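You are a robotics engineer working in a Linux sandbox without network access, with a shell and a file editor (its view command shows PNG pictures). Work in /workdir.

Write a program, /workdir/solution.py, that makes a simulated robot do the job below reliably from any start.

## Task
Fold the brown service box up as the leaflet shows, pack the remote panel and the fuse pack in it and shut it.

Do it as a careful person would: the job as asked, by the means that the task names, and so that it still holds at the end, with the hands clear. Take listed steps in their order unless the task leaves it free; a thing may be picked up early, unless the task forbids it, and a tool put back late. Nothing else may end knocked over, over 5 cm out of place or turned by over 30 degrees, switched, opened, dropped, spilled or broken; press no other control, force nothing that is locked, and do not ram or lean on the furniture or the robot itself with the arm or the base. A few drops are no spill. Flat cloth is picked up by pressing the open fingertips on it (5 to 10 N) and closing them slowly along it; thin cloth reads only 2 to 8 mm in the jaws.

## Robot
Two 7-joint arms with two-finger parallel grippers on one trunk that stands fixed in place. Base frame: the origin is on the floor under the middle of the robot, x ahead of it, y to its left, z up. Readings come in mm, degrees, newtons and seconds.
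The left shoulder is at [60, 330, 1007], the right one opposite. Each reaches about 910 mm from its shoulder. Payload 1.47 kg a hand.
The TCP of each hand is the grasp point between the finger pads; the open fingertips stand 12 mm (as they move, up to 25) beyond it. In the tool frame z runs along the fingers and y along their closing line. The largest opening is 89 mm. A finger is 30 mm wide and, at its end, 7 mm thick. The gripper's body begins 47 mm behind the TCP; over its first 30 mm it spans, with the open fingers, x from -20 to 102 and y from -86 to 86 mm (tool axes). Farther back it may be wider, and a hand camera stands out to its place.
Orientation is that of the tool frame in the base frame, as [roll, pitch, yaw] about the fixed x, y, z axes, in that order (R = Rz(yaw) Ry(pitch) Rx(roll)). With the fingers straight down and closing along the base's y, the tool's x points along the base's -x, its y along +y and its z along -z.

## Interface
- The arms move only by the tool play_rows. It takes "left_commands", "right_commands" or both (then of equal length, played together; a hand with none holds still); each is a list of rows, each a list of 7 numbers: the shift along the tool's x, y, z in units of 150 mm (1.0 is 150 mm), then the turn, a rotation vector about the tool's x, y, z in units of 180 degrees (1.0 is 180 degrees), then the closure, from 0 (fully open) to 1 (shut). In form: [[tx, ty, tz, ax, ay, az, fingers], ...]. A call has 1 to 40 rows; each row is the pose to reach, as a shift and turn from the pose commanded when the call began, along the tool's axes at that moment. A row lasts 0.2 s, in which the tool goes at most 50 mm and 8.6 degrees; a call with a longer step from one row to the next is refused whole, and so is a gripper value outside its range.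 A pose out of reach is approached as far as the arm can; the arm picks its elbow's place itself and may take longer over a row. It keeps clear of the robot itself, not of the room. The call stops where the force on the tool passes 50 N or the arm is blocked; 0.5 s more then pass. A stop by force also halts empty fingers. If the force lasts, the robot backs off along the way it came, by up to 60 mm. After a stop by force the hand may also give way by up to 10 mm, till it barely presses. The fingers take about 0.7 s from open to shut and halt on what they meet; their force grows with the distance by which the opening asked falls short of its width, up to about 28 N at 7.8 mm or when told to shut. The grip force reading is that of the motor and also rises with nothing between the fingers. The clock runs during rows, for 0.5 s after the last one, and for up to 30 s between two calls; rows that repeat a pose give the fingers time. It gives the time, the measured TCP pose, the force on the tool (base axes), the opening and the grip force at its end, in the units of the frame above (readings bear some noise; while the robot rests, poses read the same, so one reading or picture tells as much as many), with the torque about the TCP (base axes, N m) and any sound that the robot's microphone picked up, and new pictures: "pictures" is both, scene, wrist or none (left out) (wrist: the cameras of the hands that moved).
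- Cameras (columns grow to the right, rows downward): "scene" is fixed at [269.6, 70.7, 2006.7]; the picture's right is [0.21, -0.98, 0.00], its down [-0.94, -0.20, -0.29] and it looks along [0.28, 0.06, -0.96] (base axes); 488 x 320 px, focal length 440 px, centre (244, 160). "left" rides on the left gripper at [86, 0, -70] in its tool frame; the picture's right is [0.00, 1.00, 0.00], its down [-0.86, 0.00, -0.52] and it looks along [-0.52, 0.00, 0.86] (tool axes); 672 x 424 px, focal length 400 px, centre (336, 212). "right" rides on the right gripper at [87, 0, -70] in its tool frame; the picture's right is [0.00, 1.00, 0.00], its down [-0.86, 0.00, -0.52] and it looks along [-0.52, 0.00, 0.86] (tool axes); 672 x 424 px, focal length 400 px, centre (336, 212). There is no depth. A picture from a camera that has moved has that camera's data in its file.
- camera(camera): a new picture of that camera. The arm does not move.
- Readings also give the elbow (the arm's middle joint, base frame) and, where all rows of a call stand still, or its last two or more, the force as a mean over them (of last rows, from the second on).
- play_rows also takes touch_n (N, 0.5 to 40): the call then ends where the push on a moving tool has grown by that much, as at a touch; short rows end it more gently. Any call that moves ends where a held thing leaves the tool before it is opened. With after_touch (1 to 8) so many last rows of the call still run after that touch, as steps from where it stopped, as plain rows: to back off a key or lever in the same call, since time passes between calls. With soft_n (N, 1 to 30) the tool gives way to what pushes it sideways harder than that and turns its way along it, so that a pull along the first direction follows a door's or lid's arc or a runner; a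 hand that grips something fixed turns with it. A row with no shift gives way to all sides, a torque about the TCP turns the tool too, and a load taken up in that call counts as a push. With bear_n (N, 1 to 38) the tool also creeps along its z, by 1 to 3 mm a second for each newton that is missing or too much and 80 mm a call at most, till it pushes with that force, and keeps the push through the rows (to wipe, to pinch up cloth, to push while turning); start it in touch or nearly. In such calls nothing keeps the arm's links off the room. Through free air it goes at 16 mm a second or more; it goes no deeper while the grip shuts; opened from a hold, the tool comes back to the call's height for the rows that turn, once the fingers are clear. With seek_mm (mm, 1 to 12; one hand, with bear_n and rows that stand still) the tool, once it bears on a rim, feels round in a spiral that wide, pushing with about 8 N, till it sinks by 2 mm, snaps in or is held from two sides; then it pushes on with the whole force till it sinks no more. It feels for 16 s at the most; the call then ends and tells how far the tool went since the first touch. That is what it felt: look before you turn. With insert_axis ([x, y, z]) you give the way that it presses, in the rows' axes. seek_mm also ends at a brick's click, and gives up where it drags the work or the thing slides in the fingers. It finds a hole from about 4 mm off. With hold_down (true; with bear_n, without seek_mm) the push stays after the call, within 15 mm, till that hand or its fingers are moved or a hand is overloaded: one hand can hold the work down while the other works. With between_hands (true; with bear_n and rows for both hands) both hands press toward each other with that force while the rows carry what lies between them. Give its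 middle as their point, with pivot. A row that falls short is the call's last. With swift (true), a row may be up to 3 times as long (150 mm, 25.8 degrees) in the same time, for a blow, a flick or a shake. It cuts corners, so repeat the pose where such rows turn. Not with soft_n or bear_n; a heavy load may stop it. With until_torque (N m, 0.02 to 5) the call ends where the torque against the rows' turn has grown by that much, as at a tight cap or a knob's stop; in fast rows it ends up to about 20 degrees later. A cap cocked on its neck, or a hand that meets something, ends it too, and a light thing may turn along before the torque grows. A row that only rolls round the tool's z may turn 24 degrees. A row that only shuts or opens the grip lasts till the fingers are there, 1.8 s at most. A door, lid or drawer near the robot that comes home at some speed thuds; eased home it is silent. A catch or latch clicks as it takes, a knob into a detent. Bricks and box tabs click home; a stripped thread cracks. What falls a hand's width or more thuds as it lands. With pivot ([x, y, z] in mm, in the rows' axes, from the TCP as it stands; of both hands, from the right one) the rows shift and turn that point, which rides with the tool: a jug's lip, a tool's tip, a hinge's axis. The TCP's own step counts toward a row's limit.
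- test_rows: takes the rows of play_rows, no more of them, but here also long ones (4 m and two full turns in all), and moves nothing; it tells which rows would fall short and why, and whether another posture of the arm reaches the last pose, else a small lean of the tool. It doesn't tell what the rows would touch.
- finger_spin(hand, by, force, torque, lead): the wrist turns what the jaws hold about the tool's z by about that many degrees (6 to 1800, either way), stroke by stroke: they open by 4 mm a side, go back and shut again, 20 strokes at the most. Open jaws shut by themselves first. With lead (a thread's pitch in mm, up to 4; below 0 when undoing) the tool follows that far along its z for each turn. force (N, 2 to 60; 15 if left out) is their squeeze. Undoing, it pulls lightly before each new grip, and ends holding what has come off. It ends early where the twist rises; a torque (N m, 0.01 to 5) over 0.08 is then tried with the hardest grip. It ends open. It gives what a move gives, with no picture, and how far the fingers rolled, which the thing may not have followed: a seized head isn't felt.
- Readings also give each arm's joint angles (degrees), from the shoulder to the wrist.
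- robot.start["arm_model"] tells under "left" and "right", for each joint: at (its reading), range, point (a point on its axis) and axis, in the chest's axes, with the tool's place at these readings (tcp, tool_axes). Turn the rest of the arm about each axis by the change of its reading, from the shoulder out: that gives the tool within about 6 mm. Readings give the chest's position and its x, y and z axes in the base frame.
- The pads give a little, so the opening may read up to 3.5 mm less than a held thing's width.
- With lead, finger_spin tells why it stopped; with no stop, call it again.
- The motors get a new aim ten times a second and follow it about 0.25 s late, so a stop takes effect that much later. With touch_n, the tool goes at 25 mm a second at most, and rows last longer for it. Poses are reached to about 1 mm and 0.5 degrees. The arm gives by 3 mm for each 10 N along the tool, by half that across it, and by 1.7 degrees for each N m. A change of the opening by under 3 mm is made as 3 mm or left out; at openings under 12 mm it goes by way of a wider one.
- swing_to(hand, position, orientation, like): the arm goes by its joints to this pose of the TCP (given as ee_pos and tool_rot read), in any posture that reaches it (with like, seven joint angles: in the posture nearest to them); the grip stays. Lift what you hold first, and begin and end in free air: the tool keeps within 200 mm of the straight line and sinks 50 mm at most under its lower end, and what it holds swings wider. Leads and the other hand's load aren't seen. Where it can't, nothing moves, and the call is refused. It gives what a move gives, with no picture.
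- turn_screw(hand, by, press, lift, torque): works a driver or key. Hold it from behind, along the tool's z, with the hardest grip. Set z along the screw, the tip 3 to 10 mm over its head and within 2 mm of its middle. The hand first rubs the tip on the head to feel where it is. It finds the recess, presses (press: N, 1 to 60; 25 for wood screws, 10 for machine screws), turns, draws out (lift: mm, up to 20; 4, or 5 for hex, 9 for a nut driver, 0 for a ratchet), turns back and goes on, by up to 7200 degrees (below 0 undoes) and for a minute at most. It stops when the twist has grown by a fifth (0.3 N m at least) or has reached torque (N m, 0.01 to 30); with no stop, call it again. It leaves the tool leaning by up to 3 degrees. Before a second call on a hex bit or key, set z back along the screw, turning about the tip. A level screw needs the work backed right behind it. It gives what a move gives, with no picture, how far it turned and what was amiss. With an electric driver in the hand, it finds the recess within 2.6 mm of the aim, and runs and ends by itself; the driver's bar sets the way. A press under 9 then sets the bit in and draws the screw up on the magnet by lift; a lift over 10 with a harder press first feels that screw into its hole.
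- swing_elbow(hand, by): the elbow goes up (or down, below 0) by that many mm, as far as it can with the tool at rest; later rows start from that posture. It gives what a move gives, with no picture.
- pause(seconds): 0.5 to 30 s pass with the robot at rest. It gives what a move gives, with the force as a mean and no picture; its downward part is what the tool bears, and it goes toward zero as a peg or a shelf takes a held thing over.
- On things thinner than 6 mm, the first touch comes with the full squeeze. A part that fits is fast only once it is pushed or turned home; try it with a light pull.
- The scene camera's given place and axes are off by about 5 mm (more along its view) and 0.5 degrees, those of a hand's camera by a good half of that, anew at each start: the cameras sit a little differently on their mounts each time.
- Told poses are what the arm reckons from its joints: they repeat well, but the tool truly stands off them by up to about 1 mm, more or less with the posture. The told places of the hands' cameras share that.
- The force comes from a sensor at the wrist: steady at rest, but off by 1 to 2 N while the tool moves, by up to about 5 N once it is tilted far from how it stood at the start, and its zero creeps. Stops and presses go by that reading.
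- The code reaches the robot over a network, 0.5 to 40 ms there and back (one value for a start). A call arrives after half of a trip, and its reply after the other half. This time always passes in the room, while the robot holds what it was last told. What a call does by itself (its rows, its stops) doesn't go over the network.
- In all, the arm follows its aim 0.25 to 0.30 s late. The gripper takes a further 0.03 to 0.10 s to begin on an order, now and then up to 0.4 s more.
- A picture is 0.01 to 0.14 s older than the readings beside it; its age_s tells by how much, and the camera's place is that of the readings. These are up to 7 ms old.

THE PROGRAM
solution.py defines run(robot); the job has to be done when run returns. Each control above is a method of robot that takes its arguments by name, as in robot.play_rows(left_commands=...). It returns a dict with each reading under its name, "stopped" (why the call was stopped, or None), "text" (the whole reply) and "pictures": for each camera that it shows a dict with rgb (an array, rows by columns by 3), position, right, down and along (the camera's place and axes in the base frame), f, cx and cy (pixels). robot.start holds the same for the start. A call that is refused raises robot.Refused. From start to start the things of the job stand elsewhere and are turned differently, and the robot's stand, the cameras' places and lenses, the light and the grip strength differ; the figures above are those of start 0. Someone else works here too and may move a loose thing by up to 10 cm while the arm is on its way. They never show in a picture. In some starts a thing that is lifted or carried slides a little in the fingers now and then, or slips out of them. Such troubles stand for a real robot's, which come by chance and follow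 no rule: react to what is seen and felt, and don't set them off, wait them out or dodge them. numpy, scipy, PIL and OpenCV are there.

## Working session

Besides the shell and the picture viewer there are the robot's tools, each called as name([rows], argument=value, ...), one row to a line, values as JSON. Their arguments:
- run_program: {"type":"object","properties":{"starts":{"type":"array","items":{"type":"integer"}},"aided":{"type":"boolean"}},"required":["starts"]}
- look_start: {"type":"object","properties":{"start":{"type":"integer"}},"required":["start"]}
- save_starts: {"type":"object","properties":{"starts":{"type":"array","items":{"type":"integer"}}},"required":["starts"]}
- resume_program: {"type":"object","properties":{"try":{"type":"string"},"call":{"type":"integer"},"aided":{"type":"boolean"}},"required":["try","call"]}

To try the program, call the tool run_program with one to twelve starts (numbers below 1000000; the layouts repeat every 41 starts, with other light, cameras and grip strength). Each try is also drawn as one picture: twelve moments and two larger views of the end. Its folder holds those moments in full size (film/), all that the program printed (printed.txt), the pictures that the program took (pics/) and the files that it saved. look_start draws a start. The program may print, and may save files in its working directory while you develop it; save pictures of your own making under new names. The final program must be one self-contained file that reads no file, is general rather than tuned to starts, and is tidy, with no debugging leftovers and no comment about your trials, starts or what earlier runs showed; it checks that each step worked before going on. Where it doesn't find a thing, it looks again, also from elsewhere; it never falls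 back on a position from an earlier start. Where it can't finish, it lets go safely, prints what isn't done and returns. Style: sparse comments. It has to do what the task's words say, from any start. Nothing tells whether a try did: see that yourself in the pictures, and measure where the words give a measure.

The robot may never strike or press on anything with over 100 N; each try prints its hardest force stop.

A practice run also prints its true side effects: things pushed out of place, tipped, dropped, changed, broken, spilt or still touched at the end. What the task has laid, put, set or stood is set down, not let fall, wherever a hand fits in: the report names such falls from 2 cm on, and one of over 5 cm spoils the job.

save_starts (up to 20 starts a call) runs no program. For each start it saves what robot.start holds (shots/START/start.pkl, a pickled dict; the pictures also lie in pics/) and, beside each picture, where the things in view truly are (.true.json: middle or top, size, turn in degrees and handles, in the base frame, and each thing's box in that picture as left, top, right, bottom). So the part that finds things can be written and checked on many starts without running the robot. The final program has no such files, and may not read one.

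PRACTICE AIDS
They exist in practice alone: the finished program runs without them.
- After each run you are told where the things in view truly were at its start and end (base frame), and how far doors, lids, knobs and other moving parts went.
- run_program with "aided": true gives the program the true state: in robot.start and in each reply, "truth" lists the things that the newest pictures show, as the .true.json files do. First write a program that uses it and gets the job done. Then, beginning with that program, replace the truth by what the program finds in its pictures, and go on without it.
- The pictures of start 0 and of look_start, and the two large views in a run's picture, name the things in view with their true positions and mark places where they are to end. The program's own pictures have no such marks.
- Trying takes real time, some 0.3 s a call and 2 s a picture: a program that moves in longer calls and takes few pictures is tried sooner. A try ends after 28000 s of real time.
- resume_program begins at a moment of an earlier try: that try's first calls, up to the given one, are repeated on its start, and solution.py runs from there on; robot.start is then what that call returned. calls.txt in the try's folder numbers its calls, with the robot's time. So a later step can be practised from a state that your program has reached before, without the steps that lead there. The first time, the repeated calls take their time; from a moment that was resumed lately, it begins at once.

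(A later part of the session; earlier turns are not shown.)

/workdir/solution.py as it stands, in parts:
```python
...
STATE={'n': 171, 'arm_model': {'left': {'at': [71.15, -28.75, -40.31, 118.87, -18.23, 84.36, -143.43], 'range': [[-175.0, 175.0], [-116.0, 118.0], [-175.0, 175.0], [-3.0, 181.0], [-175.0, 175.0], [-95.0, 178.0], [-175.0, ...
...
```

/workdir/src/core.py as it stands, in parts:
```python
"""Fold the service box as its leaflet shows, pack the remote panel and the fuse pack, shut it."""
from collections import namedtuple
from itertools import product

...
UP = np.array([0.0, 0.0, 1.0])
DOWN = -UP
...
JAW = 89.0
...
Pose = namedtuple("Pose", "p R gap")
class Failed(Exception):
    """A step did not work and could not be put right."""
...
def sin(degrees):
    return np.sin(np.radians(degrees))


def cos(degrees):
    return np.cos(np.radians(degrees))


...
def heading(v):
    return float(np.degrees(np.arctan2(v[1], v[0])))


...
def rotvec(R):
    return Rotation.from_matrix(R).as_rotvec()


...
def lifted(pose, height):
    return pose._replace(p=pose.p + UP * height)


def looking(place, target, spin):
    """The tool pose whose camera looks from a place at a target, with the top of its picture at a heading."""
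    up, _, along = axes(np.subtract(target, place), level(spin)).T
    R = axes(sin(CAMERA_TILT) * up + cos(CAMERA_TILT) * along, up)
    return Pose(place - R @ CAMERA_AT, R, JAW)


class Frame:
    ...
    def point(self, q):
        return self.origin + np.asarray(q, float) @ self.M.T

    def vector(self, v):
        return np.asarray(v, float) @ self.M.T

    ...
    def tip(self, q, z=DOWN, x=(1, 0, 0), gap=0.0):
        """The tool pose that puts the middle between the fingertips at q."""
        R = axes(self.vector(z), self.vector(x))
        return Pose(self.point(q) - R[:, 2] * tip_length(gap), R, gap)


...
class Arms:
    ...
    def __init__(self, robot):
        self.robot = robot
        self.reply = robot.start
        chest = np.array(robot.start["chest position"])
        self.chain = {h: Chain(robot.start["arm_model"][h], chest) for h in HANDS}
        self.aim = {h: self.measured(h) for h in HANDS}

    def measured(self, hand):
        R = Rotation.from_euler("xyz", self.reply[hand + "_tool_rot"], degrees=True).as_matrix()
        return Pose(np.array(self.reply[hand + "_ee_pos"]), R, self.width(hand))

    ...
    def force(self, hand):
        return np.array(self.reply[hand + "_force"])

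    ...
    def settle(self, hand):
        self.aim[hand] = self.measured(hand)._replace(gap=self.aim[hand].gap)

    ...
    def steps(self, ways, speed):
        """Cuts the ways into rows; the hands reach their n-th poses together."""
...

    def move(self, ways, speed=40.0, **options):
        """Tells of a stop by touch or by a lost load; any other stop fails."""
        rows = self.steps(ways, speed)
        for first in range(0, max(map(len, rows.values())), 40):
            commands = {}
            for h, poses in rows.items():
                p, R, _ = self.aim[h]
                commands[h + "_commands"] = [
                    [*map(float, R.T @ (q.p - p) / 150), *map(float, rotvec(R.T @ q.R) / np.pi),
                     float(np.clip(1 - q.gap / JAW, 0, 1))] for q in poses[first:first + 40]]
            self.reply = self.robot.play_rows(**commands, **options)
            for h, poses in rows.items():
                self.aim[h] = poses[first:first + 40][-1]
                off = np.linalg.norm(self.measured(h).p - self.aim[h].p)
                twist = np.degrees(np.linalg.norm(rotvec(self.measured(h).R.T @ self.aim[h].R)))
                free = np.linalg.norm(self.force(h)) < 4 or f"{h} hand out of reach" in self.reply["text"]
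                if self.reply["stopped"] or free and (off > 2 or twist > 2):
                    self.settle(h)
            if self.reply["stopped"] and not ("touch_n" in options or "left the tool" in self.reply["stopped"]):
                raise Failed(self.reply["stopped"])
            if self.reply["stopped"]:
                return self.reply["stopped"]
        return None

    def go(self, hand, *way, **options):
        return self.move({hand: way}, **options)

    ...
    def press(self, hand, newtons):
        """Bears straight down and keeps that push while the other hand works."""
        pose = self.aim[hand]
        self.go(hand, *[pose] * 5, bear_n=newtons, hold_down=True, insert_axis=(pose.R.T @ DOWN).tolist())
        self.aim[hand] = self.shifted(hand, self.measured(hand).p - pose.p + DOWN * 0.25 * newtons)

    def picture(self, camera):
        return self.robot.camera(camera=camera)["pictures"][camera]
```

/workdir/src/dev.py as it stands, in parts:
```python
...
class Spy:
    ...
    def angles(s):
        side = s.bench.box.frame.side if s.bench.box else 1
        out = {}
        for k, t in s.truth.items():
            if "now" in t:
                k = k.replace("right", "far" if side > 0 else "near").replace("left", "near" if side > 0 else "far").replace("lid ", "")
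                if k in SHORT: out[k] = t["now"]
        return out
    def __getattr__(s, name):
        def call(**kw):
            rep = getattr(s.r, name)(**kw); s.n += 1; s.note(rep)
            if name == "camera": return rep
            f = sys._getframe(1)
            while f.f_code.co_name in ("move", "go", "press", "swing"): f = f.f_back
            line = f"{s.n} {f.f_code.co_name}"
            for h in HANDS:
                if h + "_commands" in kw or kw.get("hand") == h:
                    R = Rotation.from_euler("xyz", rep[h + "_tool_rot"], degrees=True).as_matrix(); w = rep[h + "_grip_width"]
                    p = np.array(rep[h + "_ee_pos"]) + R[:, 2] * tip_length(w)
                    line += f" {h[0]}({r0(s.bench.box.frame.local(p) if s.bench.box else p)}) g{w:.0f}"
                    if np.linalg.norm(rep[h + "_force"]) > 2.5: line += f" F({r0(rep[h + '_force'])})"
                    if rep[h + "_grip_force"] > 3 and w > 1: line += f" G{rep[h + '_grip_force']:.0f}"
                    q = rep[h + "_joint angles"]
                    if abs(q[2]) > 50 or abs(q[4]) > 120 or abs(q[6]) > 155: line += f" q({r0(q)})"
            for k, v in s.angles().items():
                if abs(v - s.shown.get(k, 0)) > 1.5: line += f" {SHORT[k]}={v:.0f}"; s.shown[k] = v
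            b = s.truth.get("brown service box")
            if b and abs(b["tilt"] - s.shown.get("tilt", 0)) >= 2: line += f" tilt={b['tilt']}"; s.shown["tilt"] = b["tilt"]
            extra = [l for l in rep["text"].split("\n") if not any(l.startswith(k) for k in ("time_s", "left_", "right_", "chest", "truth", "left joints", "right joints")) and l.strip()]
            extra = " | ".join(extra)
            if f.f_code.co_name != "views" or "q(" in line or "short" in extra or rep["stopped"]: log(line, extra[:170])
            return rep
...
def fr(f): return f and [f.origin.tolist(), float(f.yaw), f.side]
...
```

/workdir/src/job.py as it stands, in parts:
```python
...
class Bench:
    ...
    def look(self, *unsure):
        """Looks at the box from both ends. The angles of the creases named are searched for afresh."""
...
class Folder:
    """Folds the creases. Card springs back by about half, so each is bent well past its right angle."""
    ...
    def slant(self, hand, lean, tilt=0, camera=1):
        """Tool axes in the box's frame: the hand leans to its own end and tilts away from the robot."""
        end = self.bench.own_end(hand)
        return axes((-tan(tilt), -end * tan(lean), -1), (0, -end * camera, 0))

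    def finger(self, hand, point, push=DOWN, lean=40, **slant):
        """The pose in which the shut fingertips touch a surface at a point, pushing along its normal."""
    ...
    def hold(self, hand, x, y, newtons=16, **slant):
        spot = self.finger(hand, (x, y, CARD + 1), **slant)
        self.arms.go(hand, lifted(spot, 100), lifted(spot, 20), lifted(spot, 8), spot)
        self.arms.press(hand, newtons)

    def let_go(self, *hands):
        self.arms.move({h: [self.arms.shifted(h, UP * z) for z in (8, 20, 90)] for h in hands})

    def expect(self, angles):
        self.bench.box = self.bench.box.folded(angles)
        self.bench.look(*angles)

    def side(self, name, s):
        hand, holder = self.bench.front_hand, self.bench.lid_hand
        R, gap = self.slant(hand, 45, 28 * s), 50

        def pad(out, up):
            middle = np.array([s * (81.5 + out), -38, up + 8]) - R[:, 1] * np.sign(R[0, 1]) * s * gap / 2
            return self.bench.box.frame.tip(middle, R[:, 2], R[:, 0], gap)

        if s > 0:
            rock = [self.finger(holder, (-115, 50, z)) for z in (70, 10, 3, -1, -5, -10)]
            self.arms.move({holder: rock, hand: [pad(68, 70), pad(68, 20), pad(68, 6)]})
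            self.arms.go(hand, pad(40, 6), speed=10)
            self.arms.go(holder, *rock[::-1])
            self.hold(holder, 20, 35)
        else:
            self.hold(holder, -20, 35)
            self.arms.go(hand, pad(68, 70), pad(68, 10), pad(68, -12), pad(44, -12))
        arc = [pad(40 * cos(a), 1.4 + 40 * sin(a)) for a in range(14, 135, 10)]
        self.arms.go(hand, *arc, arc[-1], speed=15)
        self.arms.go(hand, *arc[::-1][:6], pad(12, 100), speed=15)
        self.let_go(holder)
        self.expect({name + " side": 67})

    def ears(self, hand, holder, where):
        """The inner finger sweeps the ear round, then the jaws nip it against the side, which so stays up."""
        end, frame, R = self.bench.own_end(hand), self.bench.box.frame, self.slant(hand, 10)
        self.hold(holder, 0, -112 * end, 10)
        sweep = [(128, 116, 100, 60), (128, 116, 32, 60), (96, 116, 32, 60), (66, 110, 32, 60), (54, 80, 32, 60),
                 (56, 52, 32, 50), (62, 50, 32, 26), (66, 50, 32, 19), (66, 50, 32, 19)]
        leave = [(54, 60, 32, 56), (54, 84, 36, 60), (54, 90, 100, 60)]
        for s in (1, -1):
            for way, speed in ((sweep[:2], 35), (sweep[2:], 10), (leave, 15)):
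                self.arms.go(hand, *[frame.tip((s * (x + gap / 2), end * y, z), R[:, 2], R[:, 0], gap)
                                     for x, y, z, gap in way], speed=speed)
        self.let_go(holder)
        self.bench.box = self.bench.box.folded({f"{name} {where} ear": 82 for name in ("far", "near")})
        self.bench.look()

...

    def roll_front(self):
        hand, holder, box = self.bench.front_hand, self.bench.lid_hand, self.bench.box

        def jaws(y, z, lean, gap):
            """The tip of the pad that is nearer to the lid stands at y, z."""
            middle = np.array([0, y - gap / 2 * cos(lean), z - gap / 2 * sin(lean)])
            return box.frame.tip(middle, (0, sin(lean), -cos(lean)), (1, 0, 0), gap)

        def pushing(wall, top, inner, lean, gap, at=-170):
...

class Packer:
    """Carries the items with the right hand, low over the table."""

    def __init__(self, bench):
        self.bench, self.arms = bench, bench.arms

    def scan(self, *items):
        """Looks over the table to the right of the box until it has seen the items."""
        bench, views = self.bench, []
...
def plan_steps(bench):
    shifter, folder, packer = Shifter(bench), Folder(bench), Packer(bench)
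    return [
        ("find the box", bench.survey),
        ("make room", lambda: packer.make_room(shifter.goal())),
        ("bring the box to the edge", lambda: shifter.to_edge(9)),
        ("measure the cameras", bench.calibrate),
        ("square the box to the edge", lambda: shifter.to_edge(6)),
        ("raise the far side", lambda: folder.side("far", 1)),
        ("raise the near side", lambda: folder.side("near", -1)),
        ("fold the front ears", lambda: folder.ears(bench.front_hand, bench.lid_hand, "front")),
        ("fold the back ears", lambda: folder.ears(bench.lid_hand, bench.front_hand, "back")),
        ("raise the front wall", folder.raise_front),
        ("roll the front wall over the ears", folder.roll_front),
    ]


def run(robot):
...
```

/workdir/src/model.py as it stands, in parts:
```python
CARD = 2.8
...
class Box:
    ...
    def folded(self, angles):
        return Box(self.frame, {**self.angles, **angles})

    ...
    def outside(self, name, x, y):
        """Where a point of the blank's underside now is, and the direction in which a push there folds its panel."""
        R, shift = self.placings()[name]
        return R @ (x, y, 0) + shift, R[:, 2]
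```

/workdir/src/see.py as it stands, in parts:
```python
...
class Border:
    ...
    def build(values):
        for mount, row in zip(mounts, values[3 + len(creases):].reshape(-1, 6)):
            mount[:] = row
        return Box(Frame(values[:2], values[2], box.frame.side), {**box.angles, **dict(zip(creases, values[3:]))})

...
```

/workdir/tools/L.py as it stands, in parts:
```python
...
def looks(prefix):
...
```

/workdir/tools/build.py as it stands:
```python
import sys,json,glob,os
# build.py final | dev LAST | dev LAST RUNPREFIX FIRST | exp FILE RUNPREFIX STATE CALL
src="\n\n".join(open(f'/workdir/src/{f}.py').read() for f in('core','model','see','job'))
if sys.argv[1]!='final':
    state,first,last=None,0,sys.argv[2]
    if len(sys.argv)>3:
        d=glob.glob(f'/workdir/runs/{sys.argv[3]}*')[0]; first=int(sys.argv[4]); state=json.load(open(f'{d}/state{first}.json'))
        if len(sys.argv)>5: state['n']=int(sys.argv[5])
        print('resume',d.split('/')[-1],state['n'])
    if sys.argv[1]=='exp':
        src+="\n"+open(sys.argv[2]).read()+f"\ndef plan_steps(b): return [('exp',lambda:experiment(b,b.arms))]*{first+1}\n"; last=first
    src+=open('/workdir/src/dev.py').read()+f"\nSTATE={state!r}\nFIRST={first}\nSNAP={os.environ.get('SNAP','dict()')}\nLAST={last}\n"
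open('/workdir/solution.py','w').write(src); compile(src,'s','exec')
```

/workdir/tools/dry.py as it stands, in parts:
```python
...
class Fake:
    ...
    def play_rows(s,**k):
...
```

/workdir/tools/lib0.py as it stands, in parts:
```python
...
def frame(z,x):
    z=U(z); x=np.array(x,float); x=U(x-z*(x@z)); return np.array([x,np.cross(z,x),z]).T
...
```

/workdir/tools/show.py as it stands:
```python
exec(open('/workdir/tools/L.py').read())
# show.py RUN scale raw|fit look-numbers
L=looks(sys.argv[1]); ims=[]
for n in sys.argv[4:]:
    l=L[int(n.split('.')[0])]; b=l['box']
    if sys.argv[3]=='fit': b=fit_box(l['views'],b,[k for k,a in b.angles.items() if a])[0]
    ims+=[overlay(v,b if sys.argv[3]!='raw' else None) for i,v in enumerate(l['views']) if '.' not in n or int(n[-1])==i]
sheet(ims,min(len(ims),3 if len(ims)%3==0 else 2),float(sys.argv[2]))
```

```bash
cd /workdir && cat > /tmp/e1.py <<'E'
def experiment(b,arms):
    hand,box=b.front_hand,b.box; F=Folder(b)
    def jaws(y,z,gap,lean=0): return box.frame.tip((0,y,z),(0,sin(lean),-cos(lean)),(1,0,0),gap)
    arms.go(hand,jaws(-69,18,32))
    arms.go(hand,jaws(-69,8,32),speed=5)
    arms.go(hand,*[jaws(-72,8,18)]*3)
    arms.go(hand,*[jaws(-73,9,18,4)]*2)
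    arms.go(hand,*[jaws(-74,9,18,8)]*2)
    arms.go(hand,*[jaws(-76,9,13,8)]*3)
    arms.go(hand,*[jaws(-78.2,9,0,3)]*4)
    arms.go(hand,*[jaws(-78.2,7,0,0)]*2)
    arms.go(hand,*[jaws(-78.2,7,13)]*4)
    arms.go(hand,*[jaws(-78.2,9,24)]*4)
    arms.go(hand,jaws(-78.2,70,24),speed=15)
    arms.go(hand,*[jaws(-77,70,0)]*3)
    arms.go(hand,jaws(-77,56,0),jaws(-77,48,0),speed=5)
    arms.go(hand,jaws(-77,120,0))
    F.let_go(b.lid_hand)
    b.box = b.box.folded({"front wall": 90, "wall top": 90, "inner wall": 90,"far side": 88, "near side": 88})
    b.look()
E
python3 tools/build.py exp /tmp/e1.py 024 10 171
```

```text
resume 024_start22 171
```

resume_program(try="024_start22", call=171, aided=true)

```text
start 22: the program ran to its end; ended at 360 s after 18 calls; force stops 0; side effects: none; picture: runs/027_start22/film.png
truly, at the start (base frame, mm): brown service box middle [565.0, 222.0, 741.0], turned 12.0 degrees; remote panel middle [534.0, -176.0, 751.0], turned -175.0 degrees; brown service box inside top [565.0, 223.0, 743.0], turned 12.0 degrees; fuse pack middle [735.0, -196.0, 752.0], turned 164.0 degrees; brown service box left side middle [461.0, 199.0, 741.0], turned to -0.0 degrees (shut 90.0, open 0.0); brown service box left back ear middle [439.0, 302.0, 741.0], turned to 0.0 degrees (shut 90.0, open 0.0); brown service box left front ear middle [485.0, 94.0, 741.0], turned to -0.0 degrees (shut 90.0, open 0.0); brown service box back wall middle [542.0, 325.0, 741.0], turned to -0.0 degrees (shut 90.0, open 0.0); brown service box front wall middle [588.0, 118.0, 741.0], turned to -0.0 degrees (shut 90.0, open 0.0); brown service box left lid wing middle [426.0, 406.0, 741.0], turned to 0.0 degrees (shut 90.0, open 0.0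); brown service box wall top middle [594.0, 91.0, 741.0], turned to -0.0 degrees (shut 90.0, open 0.0); brown service box inner wall middle [600.0, 64.0, 741.0], turned to 0.0 degrees (shut 90.0, open 0.0); brown service box lid middle [520.0, 424.0, 741.0], turned to 0.0 degrees (shut 90.0, open 0.0); brown service box right side middle [669.0, 245.0, 741.0], turned to -0.0 degrees (shut 90.0, open 0.0); brown service box right back ear middle [646.0, 348.0, 741.0], turned to 0.0 degrees (shut 90.0, open 0.0); brown service box right front ear middle [692.0, 140.0, 741.0], turned to -0.0 degrees (shut 90.0, open 0.0)
truly, at the end (base frame, mm): brown service box middle [475.0, 19.0, 741.0], turned 5.0 degrees; remote panel middle [559.0, -388.0, 751.0], turned 83.0 degrees; brown service box inside top [475.0, 21.0, 743.0], turned 5.0 degrees; fuse pack middle [716.0, -370.0, 752.0], turned 86.0 degrees; brown service box wall top middle [481.0, -59.0, 792.0], turned to 69.9 degrees (shut 90.0, open 0.0); brown service box front wall middle [481.0, -62.0, 766.0], turned to 89.7 degrees (shut 90.0, open 0.0); brown service box inner wall middle [481.0, -55.0, 769.0], turned to 107.9 degrees (shut 90.0, open 0.0); brown service box left front ear middle [428.0, -63.0, 767.0], turned to 89.6 degrees (shut 90.0, open 0.0); brown service box right front ear middle [533.0, -55.0, 766.0], turned to 89.6 degrees (shut 90.0, open 0.0); brown service box lid flap middle [450.0, 322.0, 741.0], turned to -0.0 degrees (shut 90.0, open 0.0); brown service box lid middle [458.0, 226.0, 742.0], turned to -0.0 degrees (shut 90.0, open 0.0); brown service box left lid wing middle [362.0, 221.0, 742.0], turned to 0.0 degrees (shut 90.0, open 0.0); brown service box right lid wing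 middle [553.0, 237.0, 742.0], turned to 0.0 degrees (shut 90.0, open 0.0); brown service box left side middle [393.0, 13.0, 766.0], turned to 88.3 degrees (shut 90.0, open 0.0); brown service box right side middle [556.0, 26.0, 766.0], turned to 90.2 degrees (shut 90.0, open 0.0); brown service box back wall middle [466.0, 125.0, 741.0], turned to 0.0 degrees (shut 90.0, open 0.0)
truly, parts that move: brown service box left side turns from 90 (shut) to 0 (open) degrees: -0 at the start, -0 to 91.8 on the way, 88.3 at the end; brown service box left back ear turns from 90 (shut) to 0 (open) degrees: 0 at the start, 0 to 88.9 on the way, 84.9 at the end; brown service box left front ear turns from 90 (shut) to 0 (open) degrees: -0 at the start, -0 to 89.6 on the way, 89.6 at the end; brown service box back wall turns from 90 (shut) to 0 (open) degrees: -0 at the start, -0 to 0.5 on the way, 0 at the end; brown service box front wall turns from 90 (shut) to 0 (open) degrees: -0 at the start, -0 to 89.8 on the way, 89.7 at the end; brown service box left lid wing turns from 90 (shut) to 0 (open) degrees: 0 at the start, 0 to 0 on the way, 0 at the end; brown service box wall top turns from 90 (shut) to 0 (open) degrees: -0 at the start, -0 to 98 on the way, 69.9 at the end; brown service box inner wall turns from 90 (shut) to 0 (open) degrees: 0 at the start, 0 to 108.8 on the way, 107.9 at the end
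```

```bash
cd /workdir && tools/lg | tail -32
```

```text
== 10 exp (call 171)
172 experiment r(-0 -71 16) g32 F(-1 2 3) wt=98 iw=53 fw=90 Nbe=89 Fbe=90 Ffe=90 Ns=92 Fs=91 
173 experiment r(-1 -69 8) g32 F(-1 1 3) iw=56 
174 experiment r(-1 -73 8) g22 F(-1 2 2) G13 wt=86 iw=77 
175 experiment r(-1 -73 7) g21 F(-0 4 -0) G10 wt=84 iw=82 
176 experiment r(-1 -74 7) g20 F(-0 4 0) G9 iw=83 
177 experiment r(-1 -75 8) g18 F(-1 4 0) G18 wt=78 iw=90 
178 experiment r(-1 -76 8) g18 F(-2 6 1) G16 iw=92 Nbe=87 Fbe=87 
179 experiment r(-1 -77 8) g17 F(-5 3 6) G16 wt=76 
180 experiment r(-1 -77 8) g15 wt=70 iw=109 stopped in row 4 (right hand): the held thing left the tool; the commanded pose is now the measured one
181 experiment r(0 -78 9) g24 
182 experiment r(0 -78 70) g24 
183 experiment r(0 -77 70) g0 
184 experiment r(-0 -77 53) g0 F(-4 -3 11) 
185 experiment r(-0 -77 120) g0 
186 let_go l(-1 82 113) g89 Nbe=85 Fbe=85 Ns=88 
  LOOK 188 True q=0.94 at 475.1 19.3 4.7 err 0.1 0.3 -0.3 fw=88/90 wt=98/70 iw=91/108 Fs=88/90 Ffe=83/90 Fbe=89/85 Ns=85/88 Nfe=80/90 Nbe=81/85
== 11 END (call 189)
```

```bash
cd /workdir && tail -22 runs/027_start22/calls.txt | cut -c1-200; python3 - <<'E'
import json,glob,pickle
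L=pickle.load(open('/workdir/runs/027_start22/looks.pkl','rb'))
for k,t in L[-1]['truth'].items():
    if any(w in k for w in('wall','inside','flap')) or k=='brown service box': print(k,{a:b for a,b in t.items() if a not in('name','box')})
E
python3 tools/show.py 027 1 raw 188
```

```text
168 331.2 s camera
169 332.6 s play_rows
170 332.6 s camera
171 333.9 s play_rows
172 335.2 s play_rows
173 336.1 s play_rows
174 337.9 s play_rows
175 338.8 s play_rows
176 339.8 s play_rows
177 340.9 s play_rows
178 342.3 s play_rows
179 343.2 s play_rows
180 344.9 s play_rows
181 346.3 s play_rows
182 347.8 s play_rows
183 349.0 s play_rows
184 350.5 s play_rows
185 351.5 s play_rows
186 352.8 s play_rows
187 359.6 s play_rows
188 359.6 s camera
189 359.7 s camera
brown service box {'centre': [475.0, 19.0, 741.0], 'size': [163.0, 163.0, 3.0], 'yaw': 5.0, 'tilt': 0, 'foot_top_z': [740.0, 743.0]}
inside {'top': [475.0, 21.0, 743.0], 'size': [136.0, 126.0], 'yaw': 5.0}
wall top {'centre': [481.0, -59.0, 792.0], 'moves': 'turns', 'axis': [-1.0, -0.08, 0.0], 'pivot': [481.0, -62.0, 791.0], 'now': 69.9, 'shut_open': [90.0, 0.0]}
inner wall {'centre': [481.0, -55.0, 769.0], 'handles': [[481.0, -54.0, 753.0]], 'moves': 'turns', 'axis': [-1.0, -0.08, 0.0], 'pivot': [481.0, -56.0, 793.0], 'now': 107.9, 'shut_open': [90.0, 0.0]}
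front wall {'centre': [481.0, -62.0, 766.0], 'moves': 'turns', 'axis': [-1.0, -0.08, 0.0], 'pivot': [481.0, -62.0, 741.0], 'now': 89.7, 'shut_open': [90.0, 0.0]}
back wall {'centre': [466.0, 125.0, 741.0], 'moves': 'turns', 'axis': [1.0, 0.08, 0.0], 'pivot': [468.0, 101.0, 741.0], 'now': 0.0, 'shut_open': [90.0, 0.0]}
lid flap {'centre': [450.0, 322.0, 741.0], 'handles': [[449.0, 335.0, 741.0]], 'moves': 'turns', 'axis': [1.0, 0.08, 0.0], 'pivot': [452.0, 302.0, 742.0], 'now': -0.0, 'shut_open': [90.0, 0.0]}
```

View /tmp/m.png

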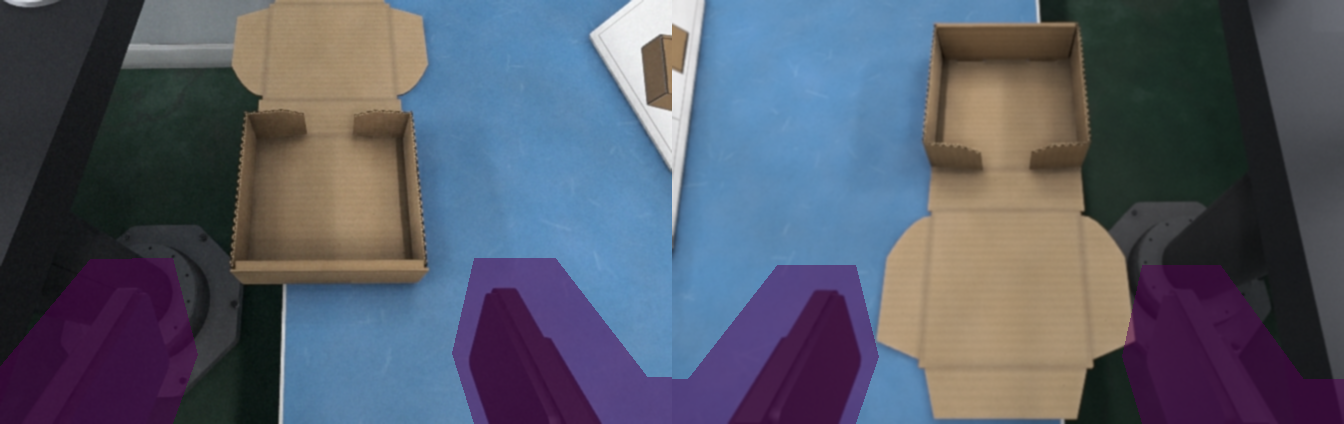

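```bash
cd /workdir && cat > /tmp/e1.py <<'E'
def experiment(b,arms):
    hand,box=b.front_hand,b.box; F=Folder(b); L=b.lid_hand; fr=box.frame
    def jaws(y,z,gap,lean=0,x=0): return box.frame.tip((x,y,z),(0,sin(lean),-cos(lean)),(1,0,0),gap)
    def snap(n):
        p=looking(fr.point((20,50,160)),fr.point((30,-75,3)),heading(fr.vector((0,-1,0))))
        arms.go(L,lifted(p,100),p,p); cv2.imwrite(f"s{n}.jpg", arms.picture(L)["rgb"][130:290,130:470, ::-1]); arms.go(L,lifted(p,100),Pose(p.p+fr.vector((0,150,200)),p.R,JAW))
    snap("a")
    arms.go(hand,jaws(-77,150,0),jaws(-77,70,0))
    for z in (48,45,42): arms.go(hand,*[jaws(-77,z,0)]*2,speed=5)
    arms.go(hand,jaws(-77,120,0),jaws(-230,220,0))
    snap("b")
    arms.go(hand,jaws(-78.2,120,24),jaws(-78.2,70,24),jaws(-78.2,9,24),speed=20)
    arms.go(hand,*[jaws(-78.2,9,13)]*3)
    arms.go(hand,*[jaws(-78.2,9,8)]*6)
    arms.go(hand,*[jaws(-78.2,9,24)]*4)
    arms.go(hand,*[jaws(-78.2,9,24)]*4)
    arms.go(hand,jaws(-78.2,70,24),speed=15)
    arms.go(hand,*[jaws(-77,70,0)]*3)
    for z in (48,45,42): arms.go(hand,*[jaws(-77,z,0)]*2,speed=5)
    arms.go(hand,jaws(-77,120,0),jaws(-230,220,0))
    snap("c")
E
python3 tools/build.py exp /tmp/e1.py 027 11
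```

```text
resume 027_start22 189
```

resume_program(try="027_start22", call=189, aided=true)

```text
start 22: the program ran to its end; ended at 402 s after 25 calls; force stops 0; side effects: none; picture: runs/028_start22/film.png
truly, at the start (base frame, mm): brown service box middle [565.0, 222.0, 741.0], turned 12.0 degrees; remote panel middle [534.0, -176.0, 751.0], turned -175.0 degrees; brown service box inside top [565.0, 223.0, 743.0], turned 12.0 degrees; fuse pack middle [735.0, -196.0, 752.0], turned 164.0 degrees; brown service box left side middle [461.0, 199.0, 741.0], turned to -0.0 degrees (shut 90.0, open 0.0); brown service box left back ear middle [439.0, 302.0, 741.0], turned to 0.0 degrees (shut 90.0, open 0.0); brown service box left front ear middle [485.0, 94.0, 741.0], turned to -0.0 degrees (shut 90.0, open 0.0); brown service box back wall middle [542.0, 325.0, 741.0], turned to -0.0 degrees (shut 90.0, open 0.0); brown service box front wall middle [588.0, 118.0, 741.0], turned to -0.0 degrees (shut 90.0, open 0.0); brown service box left lid wing middle [426.0, 406.0, 741.0], turned to 0.0 degrees (shut 90.0, open 0.0); brown service box wall top middle [594.0, 91.0, 741.0], turned to -0.0 degrees (shut 90.0, open 0.0); brown service box inner wall middle [600.0, 64.0, 741.0], turned to 0.0 degrees (shut 90.0, open 0.0); brown service box lid middle [520.0, 424.0, 741.0], turned to 0.0 degrees (shut 90.0, open 0.0); brown service box right side middle [669.0, 245.0, 741.0], turned to -0.0 degrees (shut 90.0, open 0.0); brown service box right back ear middle [646.0, 348.0, 741.0], turned to 0.0 degrees (shut 90.0, open 0.0); brown service box right front ear middle [692.0, 140.0, 741.0], turned to -0.0 degrees (shut 90.0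, open 0.0)
truly, at the end (base frame, mm): brown service box middle [475.0, 19.0, 742.0], turned 5.0 degrees; remote panel middle [559.0, -388.0, 751.0], turned 83.0 degrees; brown service box inside top [475.0, 21.0, 743.0], turned 5.0 degrees; fuse pack middle [716.0, -370.0, 752.0], turned 86.0 degrees; brown service box wall top middle [481.0, -59.0, 791.0], turned to 83.9 degrees (shut 90.0, open 0.0); brown service box lid middle [458.0, 225.0, 741.0], turned to 0.0 degrees (shut 90.0, open 0.0); brown service box front wall middle [482.0, -63.0, 766.0], turned to 89.4 degrees (shut 90.0, open 0.0); brown service box inner wall middle [481.0, -56.0, 767.0], turned to 95.2 degrees (shut 90.0, open 0.0); brown service box right front ear middle [534.0, -55.0, 767.0], turned to 89.6 degrees (shut 90.0, open 0.0); brown service box left front ear middle [429.0, -64.0, 767.0], turned to 89.6 degrees (shut 90.0, open 0.0); brown service box left lid wing middle [362.0, 221.0, 742.0], turned to 0.0 degrees (shut 90.0, open 0.0); brown service box right side middle [556.0, 26.0, 766.0], turned to 89.0 degrees (shut 90.0, open 0.0); brown service box lid flap middle [450.0, 322.0, 741.0], turned to -0.0 degrees (shut 90.0, open 0.0); brown service box left side middle [393.0, 12.0, 766.0], turned to 89.0 degrees (shut 90.0, open 0.0)
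truly, parts that move: brown service box left side turns from 90 (shut) to 0 (open) degrees: -0 at the start, -0 to 91.8 on the way, 89 at the end; brown service box left back ear turns from 90 (shut) to 0 (open) degrees: 0 at the start, 0 to 88.9 on the way, 84.9 at the end; brown service box left front ear turns from 90 (shut) to 0 (open) degrees: -0 at the start, -0 to 90.2 on the way, 89.6 at the end; brown service box back wall turns from 90 (shut) to 0 (open) degrees: -0 at the start, -0 to 0.5 on the way, 0 at the end; brown service box front wall turns from 90 (shut) to 0 (open) degrees: -0 at the start, -0 to 90.5 on the way, 89.4 at the end; brown service box left lid wing turns from 90 (shut) to 0 (open) degrees: 0 at the start, 0 to 0 on the way, 0 at the end; brown service box wall top turns from 90 (shut) to 0 (open) degrees: -0 at the start, -0 to 98 on the way, 83.9 at the end; brown service box inner wall turns from 90 (shut) to 0 (open) degrees: 0 at the start, 0 to 109.4 on the way, 95.2 at the end
```

```bash
cd /workdir && tools/lg | tail -32; tools/snaps 2 2 a b c
```

```text
== 11 exp (call 189)
190 snap l(27 3 51) g89 wt=70 fw=90 iw=108 Nfe=90 Ffe=90 Ns=88 Fs=90 Fbe=85 Nbe=85 
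192 snap l(26 153 250) g89 
193 experiment r(0 -77 70) g0 
194 experiment r(0 -77 53) g0 F(-5 -3 12) Fs=88 
195 experiment r(0 -77 53) g0 F(-7 -5 17) 
196 experiment r(0 -77 53) g0 F(-10 -6 23) 
197 experiment r(-1 -230 220) g0 
198 snap l(27 3 50) g89 
200 snap l(27 153 250) g89 
201 experiment r(0 -78 9) g25 
202 experiment r(0 -78 8) g13 
203 experiment r(0 -78 8) g9 G7 
204 experiment r(0 -78 9) g24 wt=72 
205 experiment r(0 -78 9) g24 
206 experiment r(-0 -79 70) g24 
207 experiment r(-0 -77 70) g0 
208 experiment r(-0 -76 52) g0 F(-4 -2 9) wt=81 iw=98 heard: click, click
209 experiment r(-0 -76 52) g0 F(-5 -3 14) 
210 experiment r(-0 -76 51) g0 F(-8 -4 20) wt=84 iw=96 
211 experiment r(-1 -231 220) g0 
212 snap l(28 4 50) g89 
214 snap l(26 153 251) g89 
== 12 END (call 214)
```

View /tmp/m.png

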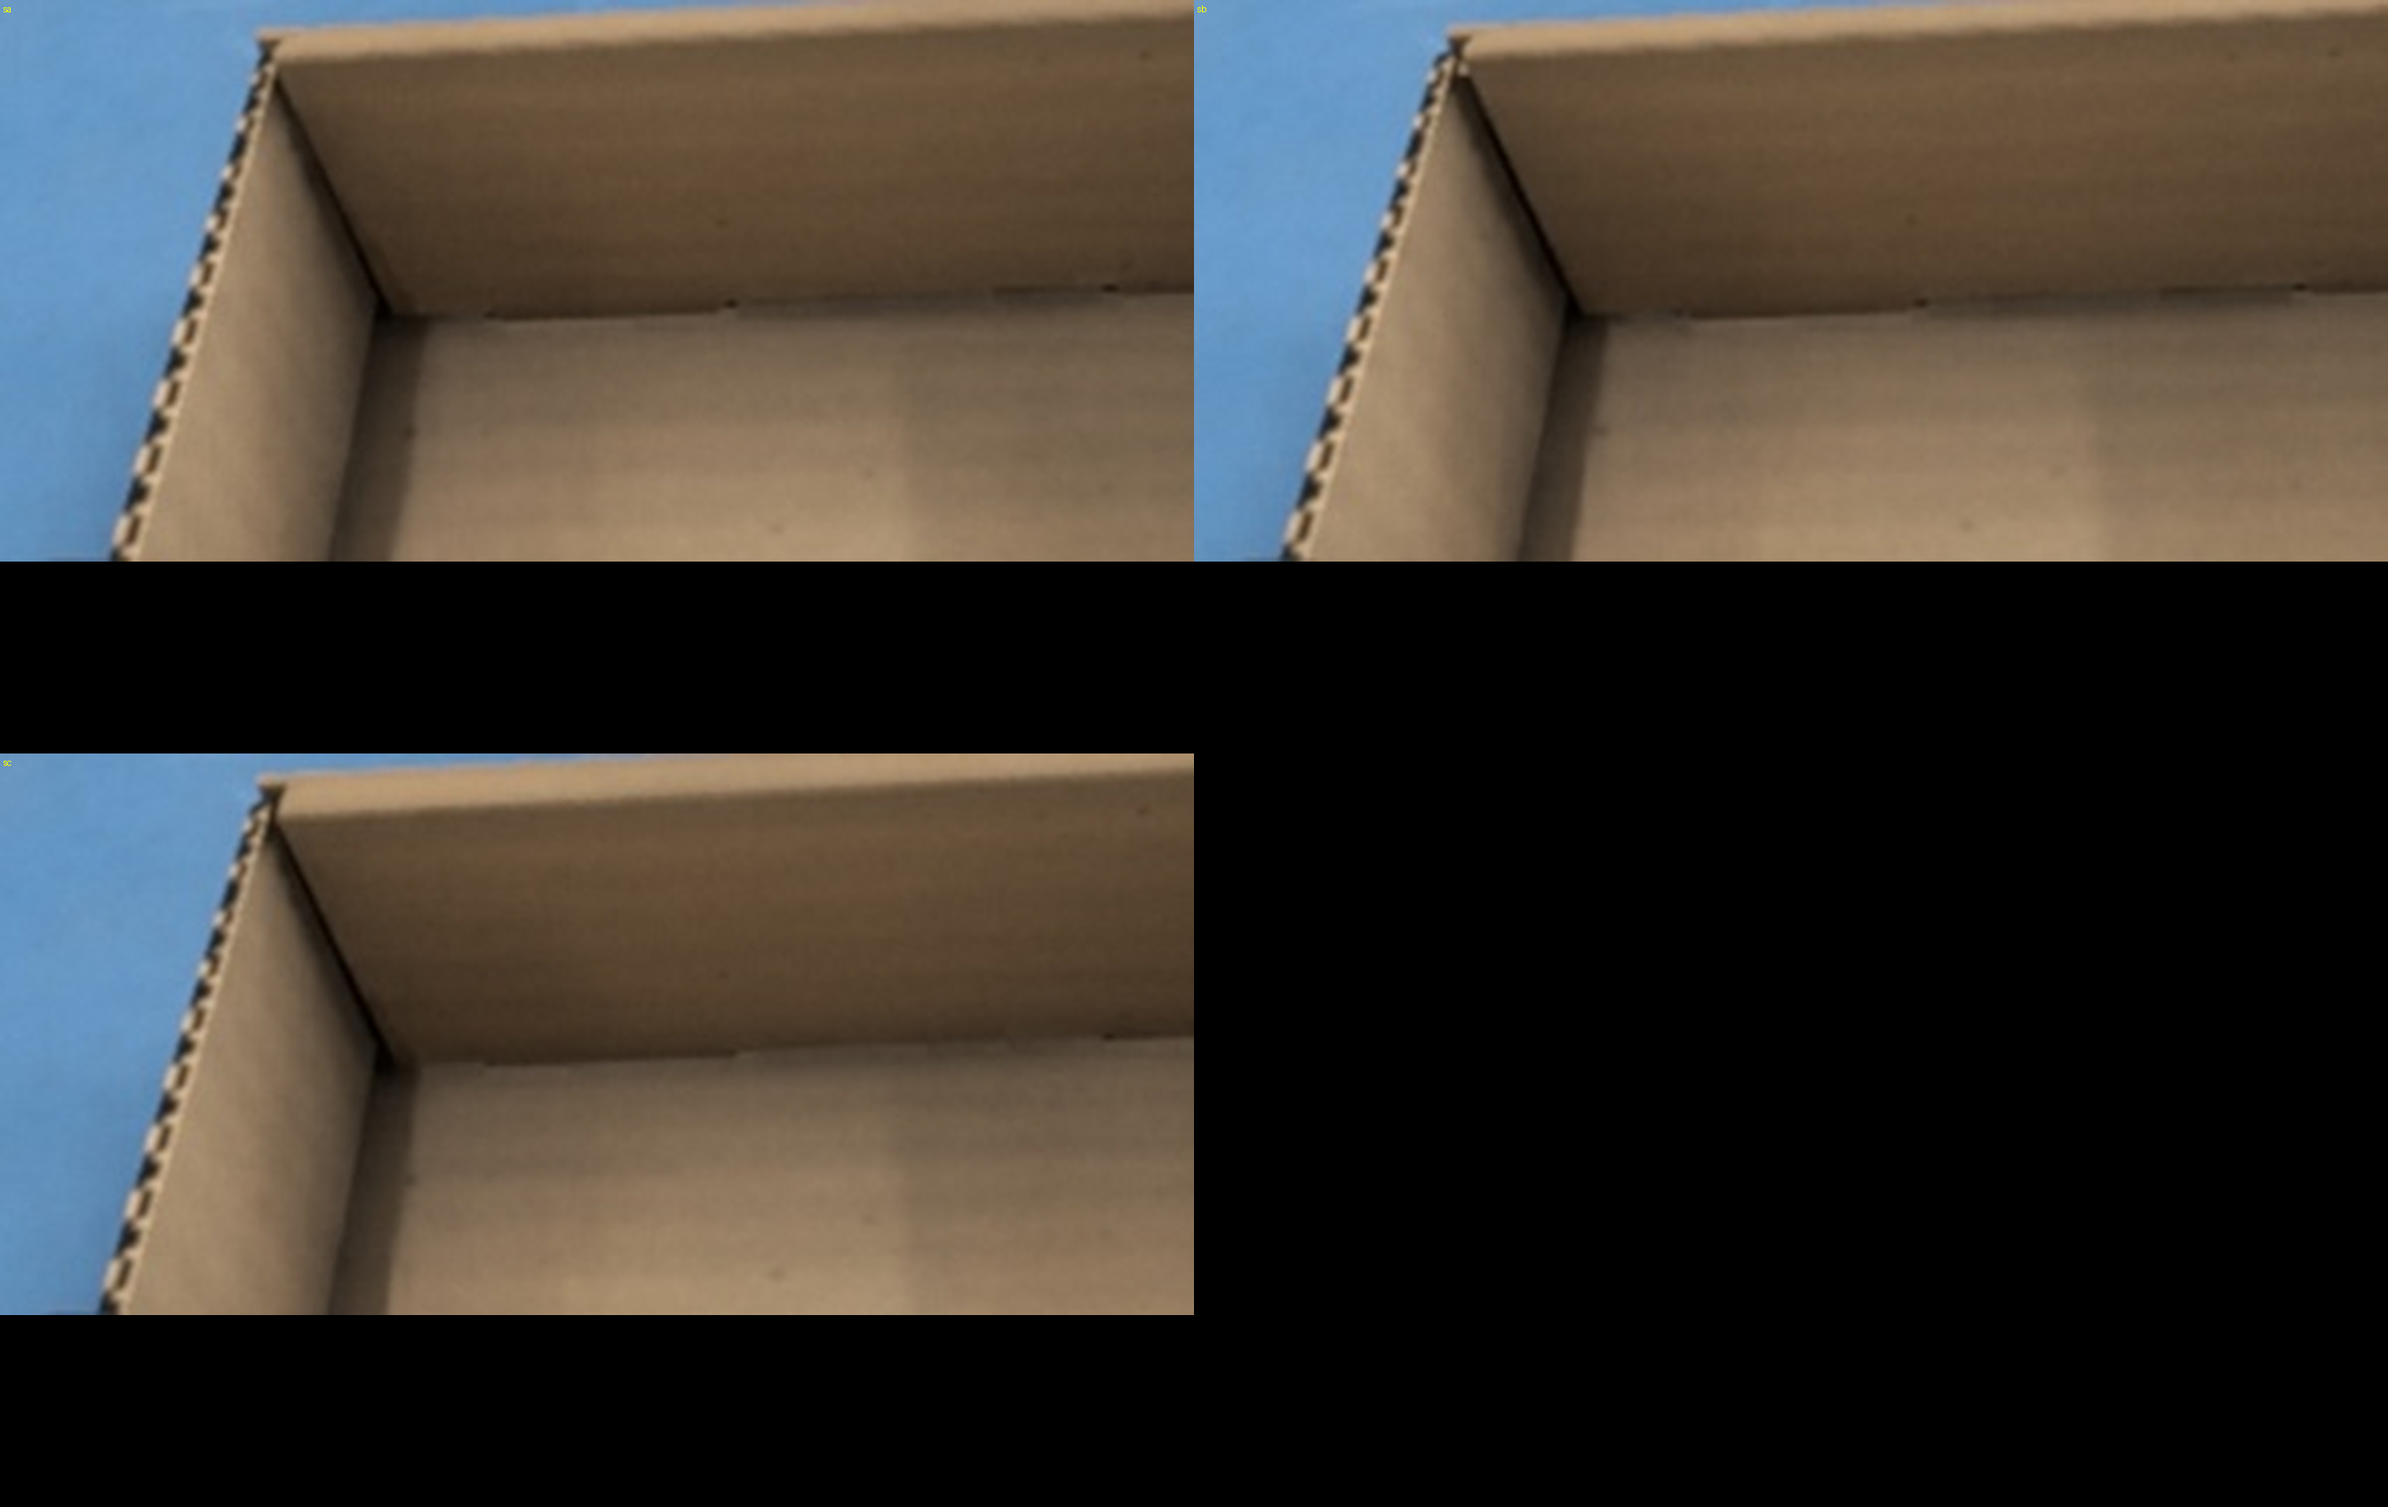

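```bash
cd /workdir
python3 - <<'E'
s=open('/workdir/src/core.py').read()
a=s.index("    def move(self, ways"); b=s.index("    def go(self")
s=s[:a]+'''    def play(self, rows, **options):
        commands = {}
        for h, poses in rows.items():
            p, R, _ = self.aim[h]
            commands[h + "_commands"] = [[*map(float, R.T @ (q.p - p) / 150), *map(float, rotvec(R.T @ q.R) / np.pi),
                                          float(np.clip(1 - q.gap / JAW, 0, 1))] for q in poses]
        self.reply = self.robot.play_rows(**commands, **options)
        self.clicks += self.reply["text"].count("click")
        for h, poses in rows.items():
            self.aim[h] = poses[-1]
            off = np.linalg.norm(self.measured(h).p - self.aim[h].p)
            twist = np.degrees(np.linalg.norm(rotvec(self.measured(h).R.T @ self.aim[h].R)))
            free = np.linalg.norm(self.force(h)) < 4 or f"{h} hand out of reach" in self.reply["text"]
            if self.reply["stopped"] or free and (off > 2 or twist > 2):
                self.settle(h)
        return self.reply["stopped"]

    def move(self, ways, speed=40.0, loaded=False, **options):
        """Tells of a stop by touch or by a lost load. Card that springs from the jaws is no reason to stop."""
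        rows = self.steps(ways, speed)
        first, count = 0, max(map(len, rows.values()))
        while first < count:
            stop = self.play({h: poses[first:first + 40] for h, poses in rows.items()}, **options)
            if not stop:
                first += 40
            elif "touch_n" in options or loaded and "left the tool" in stop:
                return stop
            elif "left the tool" in stop:
                row = re.search(r"stopped in row (\\d+)", self.reply["text"])
                first = min(first + (int(row[1]) if row else 40), count) - 1
            else:
                raise Failed(stop)
        return None

'''+s[b:]
s=s.replace('"""\nfrom collections','"""\nimport re\nfrom collections',1).replace("        self.reply = robot.start\n","        self.reply = robot.start\n        self.clicks = 0\n")
open('/workdir/src/core.py','w').write(s)
s=open('/workdir/src/dev.py').read()
s=s.replace('("move", "go", "press", "swing")','("play", "move", "go", "press", "swing")')
open('/workdir/src/dev.py','w').write(s)

s=open('/workdir/src/job.py').read()
a=s.index("    def side(self, name, s):"); b=s.index("    def ears(self")
s=s[:a]+'''    def pad(self, hand, x, y, z):
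        """The pose that puts the tip of the outer pad at a point, slanted so as to lift a lengthwise edge."""
        R, gap = self.slant(hand, 45, 28 * np.sign(x)), 50
        middle = np.array([x, y, z + 8]) - R[:, 1] * np.sign(R[0, 1] * x) * gap / 2
        return self.bench.box.frame.tip(middle, R[:, 2], R[:, 0], gap)

    def turn_in(self, hand, x, y, radius, angle):
        s = np.sign(x)
        arc = [self.pad(hand, x + s * radius * cos(a), y, max(1.4 + radius * sin(a), 4))
               for a in np.linspace(14, angle, 13)]
        self.arms.go(hand, *arc, arc[-1], speed=15)
        self.arms.go(hand, *arc[::-1][:6], self.pad(hand, x + s * 12, y, 100), speed=15)

    def side(self, name, s):
        hand, holder = self.bench.front_hand, self.bench.lid_hand
        if s > 0:
            rock = [self.finger(holder, (-115, 50, z)) for z in (70, 10, 3, -1, -5, -10)]
            self.arms.move({holder: rock, hand: [self.pad(hand, 150, -38, z) for z in (70, 20, 6)]})
            self.arms.go(hand, self.pad(hand, 121.5, -38, 6), speed=10)
            self.arms.go(holder, *rock[::-1])
            self.hold(holder, 20, 35)
        else:
            self.hold(holder, -20, 35)
            self.arms.go(hand, *[self.pad(hand, -150, -38, z) for z in (70, 10, -12)], self.pad(hand, -125, -38, -12))
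        self.turn_in(hand, s * 81.5, -38, 40, 134)
        self.let_go(holder)
        self.expect({name + " side": 67})

'''+s[b:]
a=s.index("    def roll_front(self):"); b=s.index("class Packer:")
s=s[:a]+'''    def astride(self, y, z, lean, gap):
        """The pose with the jaws along the box in which the tip of the pad nearer to the lid stands at y, z."""
        middle = np.array([0, y - gap / 2 * cos(lean), z - gap / 2 * sin(lean)])
        return self.bench.box.frame.tip(middle, (0, sin(lean), -cos(lean)), (1, 0, 0), gap)

    def roll_front(self):
        """Pressing on the back ears stands the sides upright, and they stop the front wall at its right angle."""
        hand, holder, box = self.bench.front_hand, self.bench.lid_hand, self.bench.box

        def pushing(wall, top, inner, lean, gap):
            bent = box.folded({"front wall": wall, "wall top": top, "inner wall": inner})
            point, push = bent.outside("inner wall", 0, -170)
            back = np.array([0, cos(lean), sin(lean)])
            return self.astride(*(point - 7 * back * np.clip(0.5 + 2 * back @ push, 0, 1))[1:], lean, gap)

        on_ears = box.frame.tip((0, 83, 47), DOWN, (0, 1, 0), JAW)
        self.arms.go(holder, lifted(on_ears, 80), lifted(on_ears, 20))
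        self.arms.go(holder, on_ears, speed=5)
        self.arms.press(holder, 12)
        self.arms.go(hand, self.astride(-200, 130, 50, 0), self.astride(-190, 40, 60, 0))
        self.arms.go(hand, *[pushing(*stage) for stage in (
            (35, 0, 0, 60, 0), (50, 0, 0, 58, 0), (65, 2, 2, 54, 0), (80, 4, 4, 48, 0), (90, 12, 8, 40, 0),
            (90, 30, 10, 32, 0), (90, 50, 10, 24, 24), (90, 70, 10, 20, 50), (90, 85, 15, 16, 50),
            (90, 90, 30, 12, 44), (90, 90, 50, 6, 36))], self.astride(-53, 8, 0, 32), speed=8)
        self.lock_tabs()
        self.let_go(hand, holder)
        self.bench.box = box.folded({"front wall": 90, "wall top": 84, "inner wall": 96,
                                     "far side": 89, "near side": 89})
        self.bench.look()

    def lock_tabs(self):
        """Each nip rocks the jaws, which eases the tabs over the base; a press from above clicks them home."""
        hand, clicks = self.bench.front_hand, self.arms.clicks
        for _ in range(3):
            for _ in range(8):
                width = min(self.arms.width(hand), 24)
                tight = max(width - 10, 0)
                self.arms.go(hand, *[self.astride(width - 83, 8, -4, width + 5)] * 2,
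                             *[self.astride(max(tight - 80, -73.5), 8, lean, tight) for lean in (-4, -4, -2, 0, 2, 2)])
                if self.arms.width(hand) < 11.5:
                    break
            else:
                break
            self.arms.go(hand, *[self.astride(-78.2, 8, 0, 0)] * 3)
            self.arms.go(hand, *[self.astride(-66, 8, 0, 24)] * 4, self.astride(-66, 66, 0, 24), speed=15)
            self.arms.go(hand, *[self.astride(-77, z, 0, 0) for z in (66, 66, 66, 45, 45, 60)], speed=5)
            if self.arms.clicks >= clicks + 2:
                return
            self.arms.go(hand, *[self.astride(-63, z, 0, 28) for z in (66, 66, 66, 8)], speed=15)
        raise Failed("the tabs did not click into their slots")

    def raise_back(self):
        """Stands the back wall up, then lays the lid out again, so that the table can back the next folds."""
        hand, holder = self.bench.lid_hand, self.bench.front_hand

        def under(radius, a):
            return self.finger(hand, (-102, 81.5 + radius * cos(a), radius * sin(a)), (0, -sin(a), cos(a)), 48, tilt=-20)

        self.hold(holder, -5, 0, lean=30)
        arc = [under(np.interp(a, [40, 70], [176, 160]), a) for a in range(0, 97, 12)]
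        self.arms.go(hand, lifted(under(205, -1), 90), under(205, -1), under(176, -1), speed=25)
        self.arms.go(hand, *arc, arc[-1], *arc[:2:-1], under(176, 26), under(270, 26), under(280, 55), speed=30)
        down = [self.finger(hand, (0, 81.5 + 115 * cos(a), CARD + 115 * sin(a)), lean=8) for a in range(60, -1, -12)]
        self.arms.go(hand, lifted(down[0], 120), *down, *down[::-1][:4], lifted(down[2], 90), speed=25)
        self.let_go(holder)
        self.expect({"back wall": 20})

    def crease_lid(self):
        hand, holder = self.bench.lid_hand, self.bench.front_hand

        def lower(*angles):
            self.arms.go(holder, *[self.finger(holder, (5, 81.5 + 95 * cos(a), CARD + 1 + 95 * sin(a)), lean=25)
                                   for a in angles], speed=25)
            if angles[-1] == 0:
                self.arms.press(holder, 22)

        self.arms.go(holder, self.finger(holder, (5, 160, 160), lean=25))
        lower(40, 20, 7)
        self.arms.go(hand, *[self.pad(hand, 140, 245, z) for z in (90, 30, 6)])
        self.arms.go(hand, self.pad(hand, 109, 245, 6), speed=10)
        lower(4, 2, 0)
        self.turn_in(hand, 77, 245, 32, 160)
        self.arms.go(hand, *[self.pad(hand, -138, 245, z) for z in (100, 10, -12)], self.pad(hand, -112, 245, -12))
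        self.turn_in(hand, -77, 245, 32, 160)
        lower(3, 9)
        arc = [self.finger(hand, (0, 283.4 + 32 * cos(a), 1.4 + 32 * sin(a)), (0, -sin(a), cos(a)), 55)
               for a in range(55, 161, 15)]
        self.arms.go(hand, *[self.finger(hand, (0, y, z), UP, 55) for y, z in ((345, 110), (345, 26), (305, 26))])
        lower(5, 2, 0)
        self.arms.go(hand, *arc, arc[-1], speed=10)
        self.arms.go(hand, *arc[:1:-1], lifted(arc[1], 80), speed=15)
        lower(3, 12, 24, 40)
        self.let_go(holder)
        self.expect({"back wall": 20, "far wing": 80, "near wing": 80, "flap": 80})


'''+s[b:]
s=s.replace('''folder.roll_front),
''','''folder.roll_front),
        ("raise the back wall", folder.raise_back),
        ("fold the wings and the flap", folder.crease_lid),
''')
open('/workdir/src/job.py','w').write(s)
E
python3 tools/dry.py
```

```text
close 12 13 [[75.0, 260.0, 135.0], [5.0, 179.0, 32.0]]
close 12 12 [[31.0, 260.0, 135.0], [5.0, 179.0, 32.0]]
close 12 11 [[9.0, 260.0, 135.0], [5.0, 179.0, 32.0]]
490 134 calls 265 s  step:reach/hands/table 0:553/375/412 1:651/341/-6 2:728/417/-2 3:648/259/269 4:542/417/352 5:713/29/3 6:529/29/4 7:667/54/4 8:657/54/4 9:529/110/4 10:569/25/8 11:545/27/3 12:700/11/3
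325 134 calls 262 s  step:reach/hands/table 0:553/375/359 1:501/318/-6 2:584/417/-2 3:596/277/268 4:498/419/339 5:537/29/3 6:401/29/4 7:479/54/4 8:568/54/4 9:477/110/4 10:512/25/8 11:489/27/3 12:528/11/3
```

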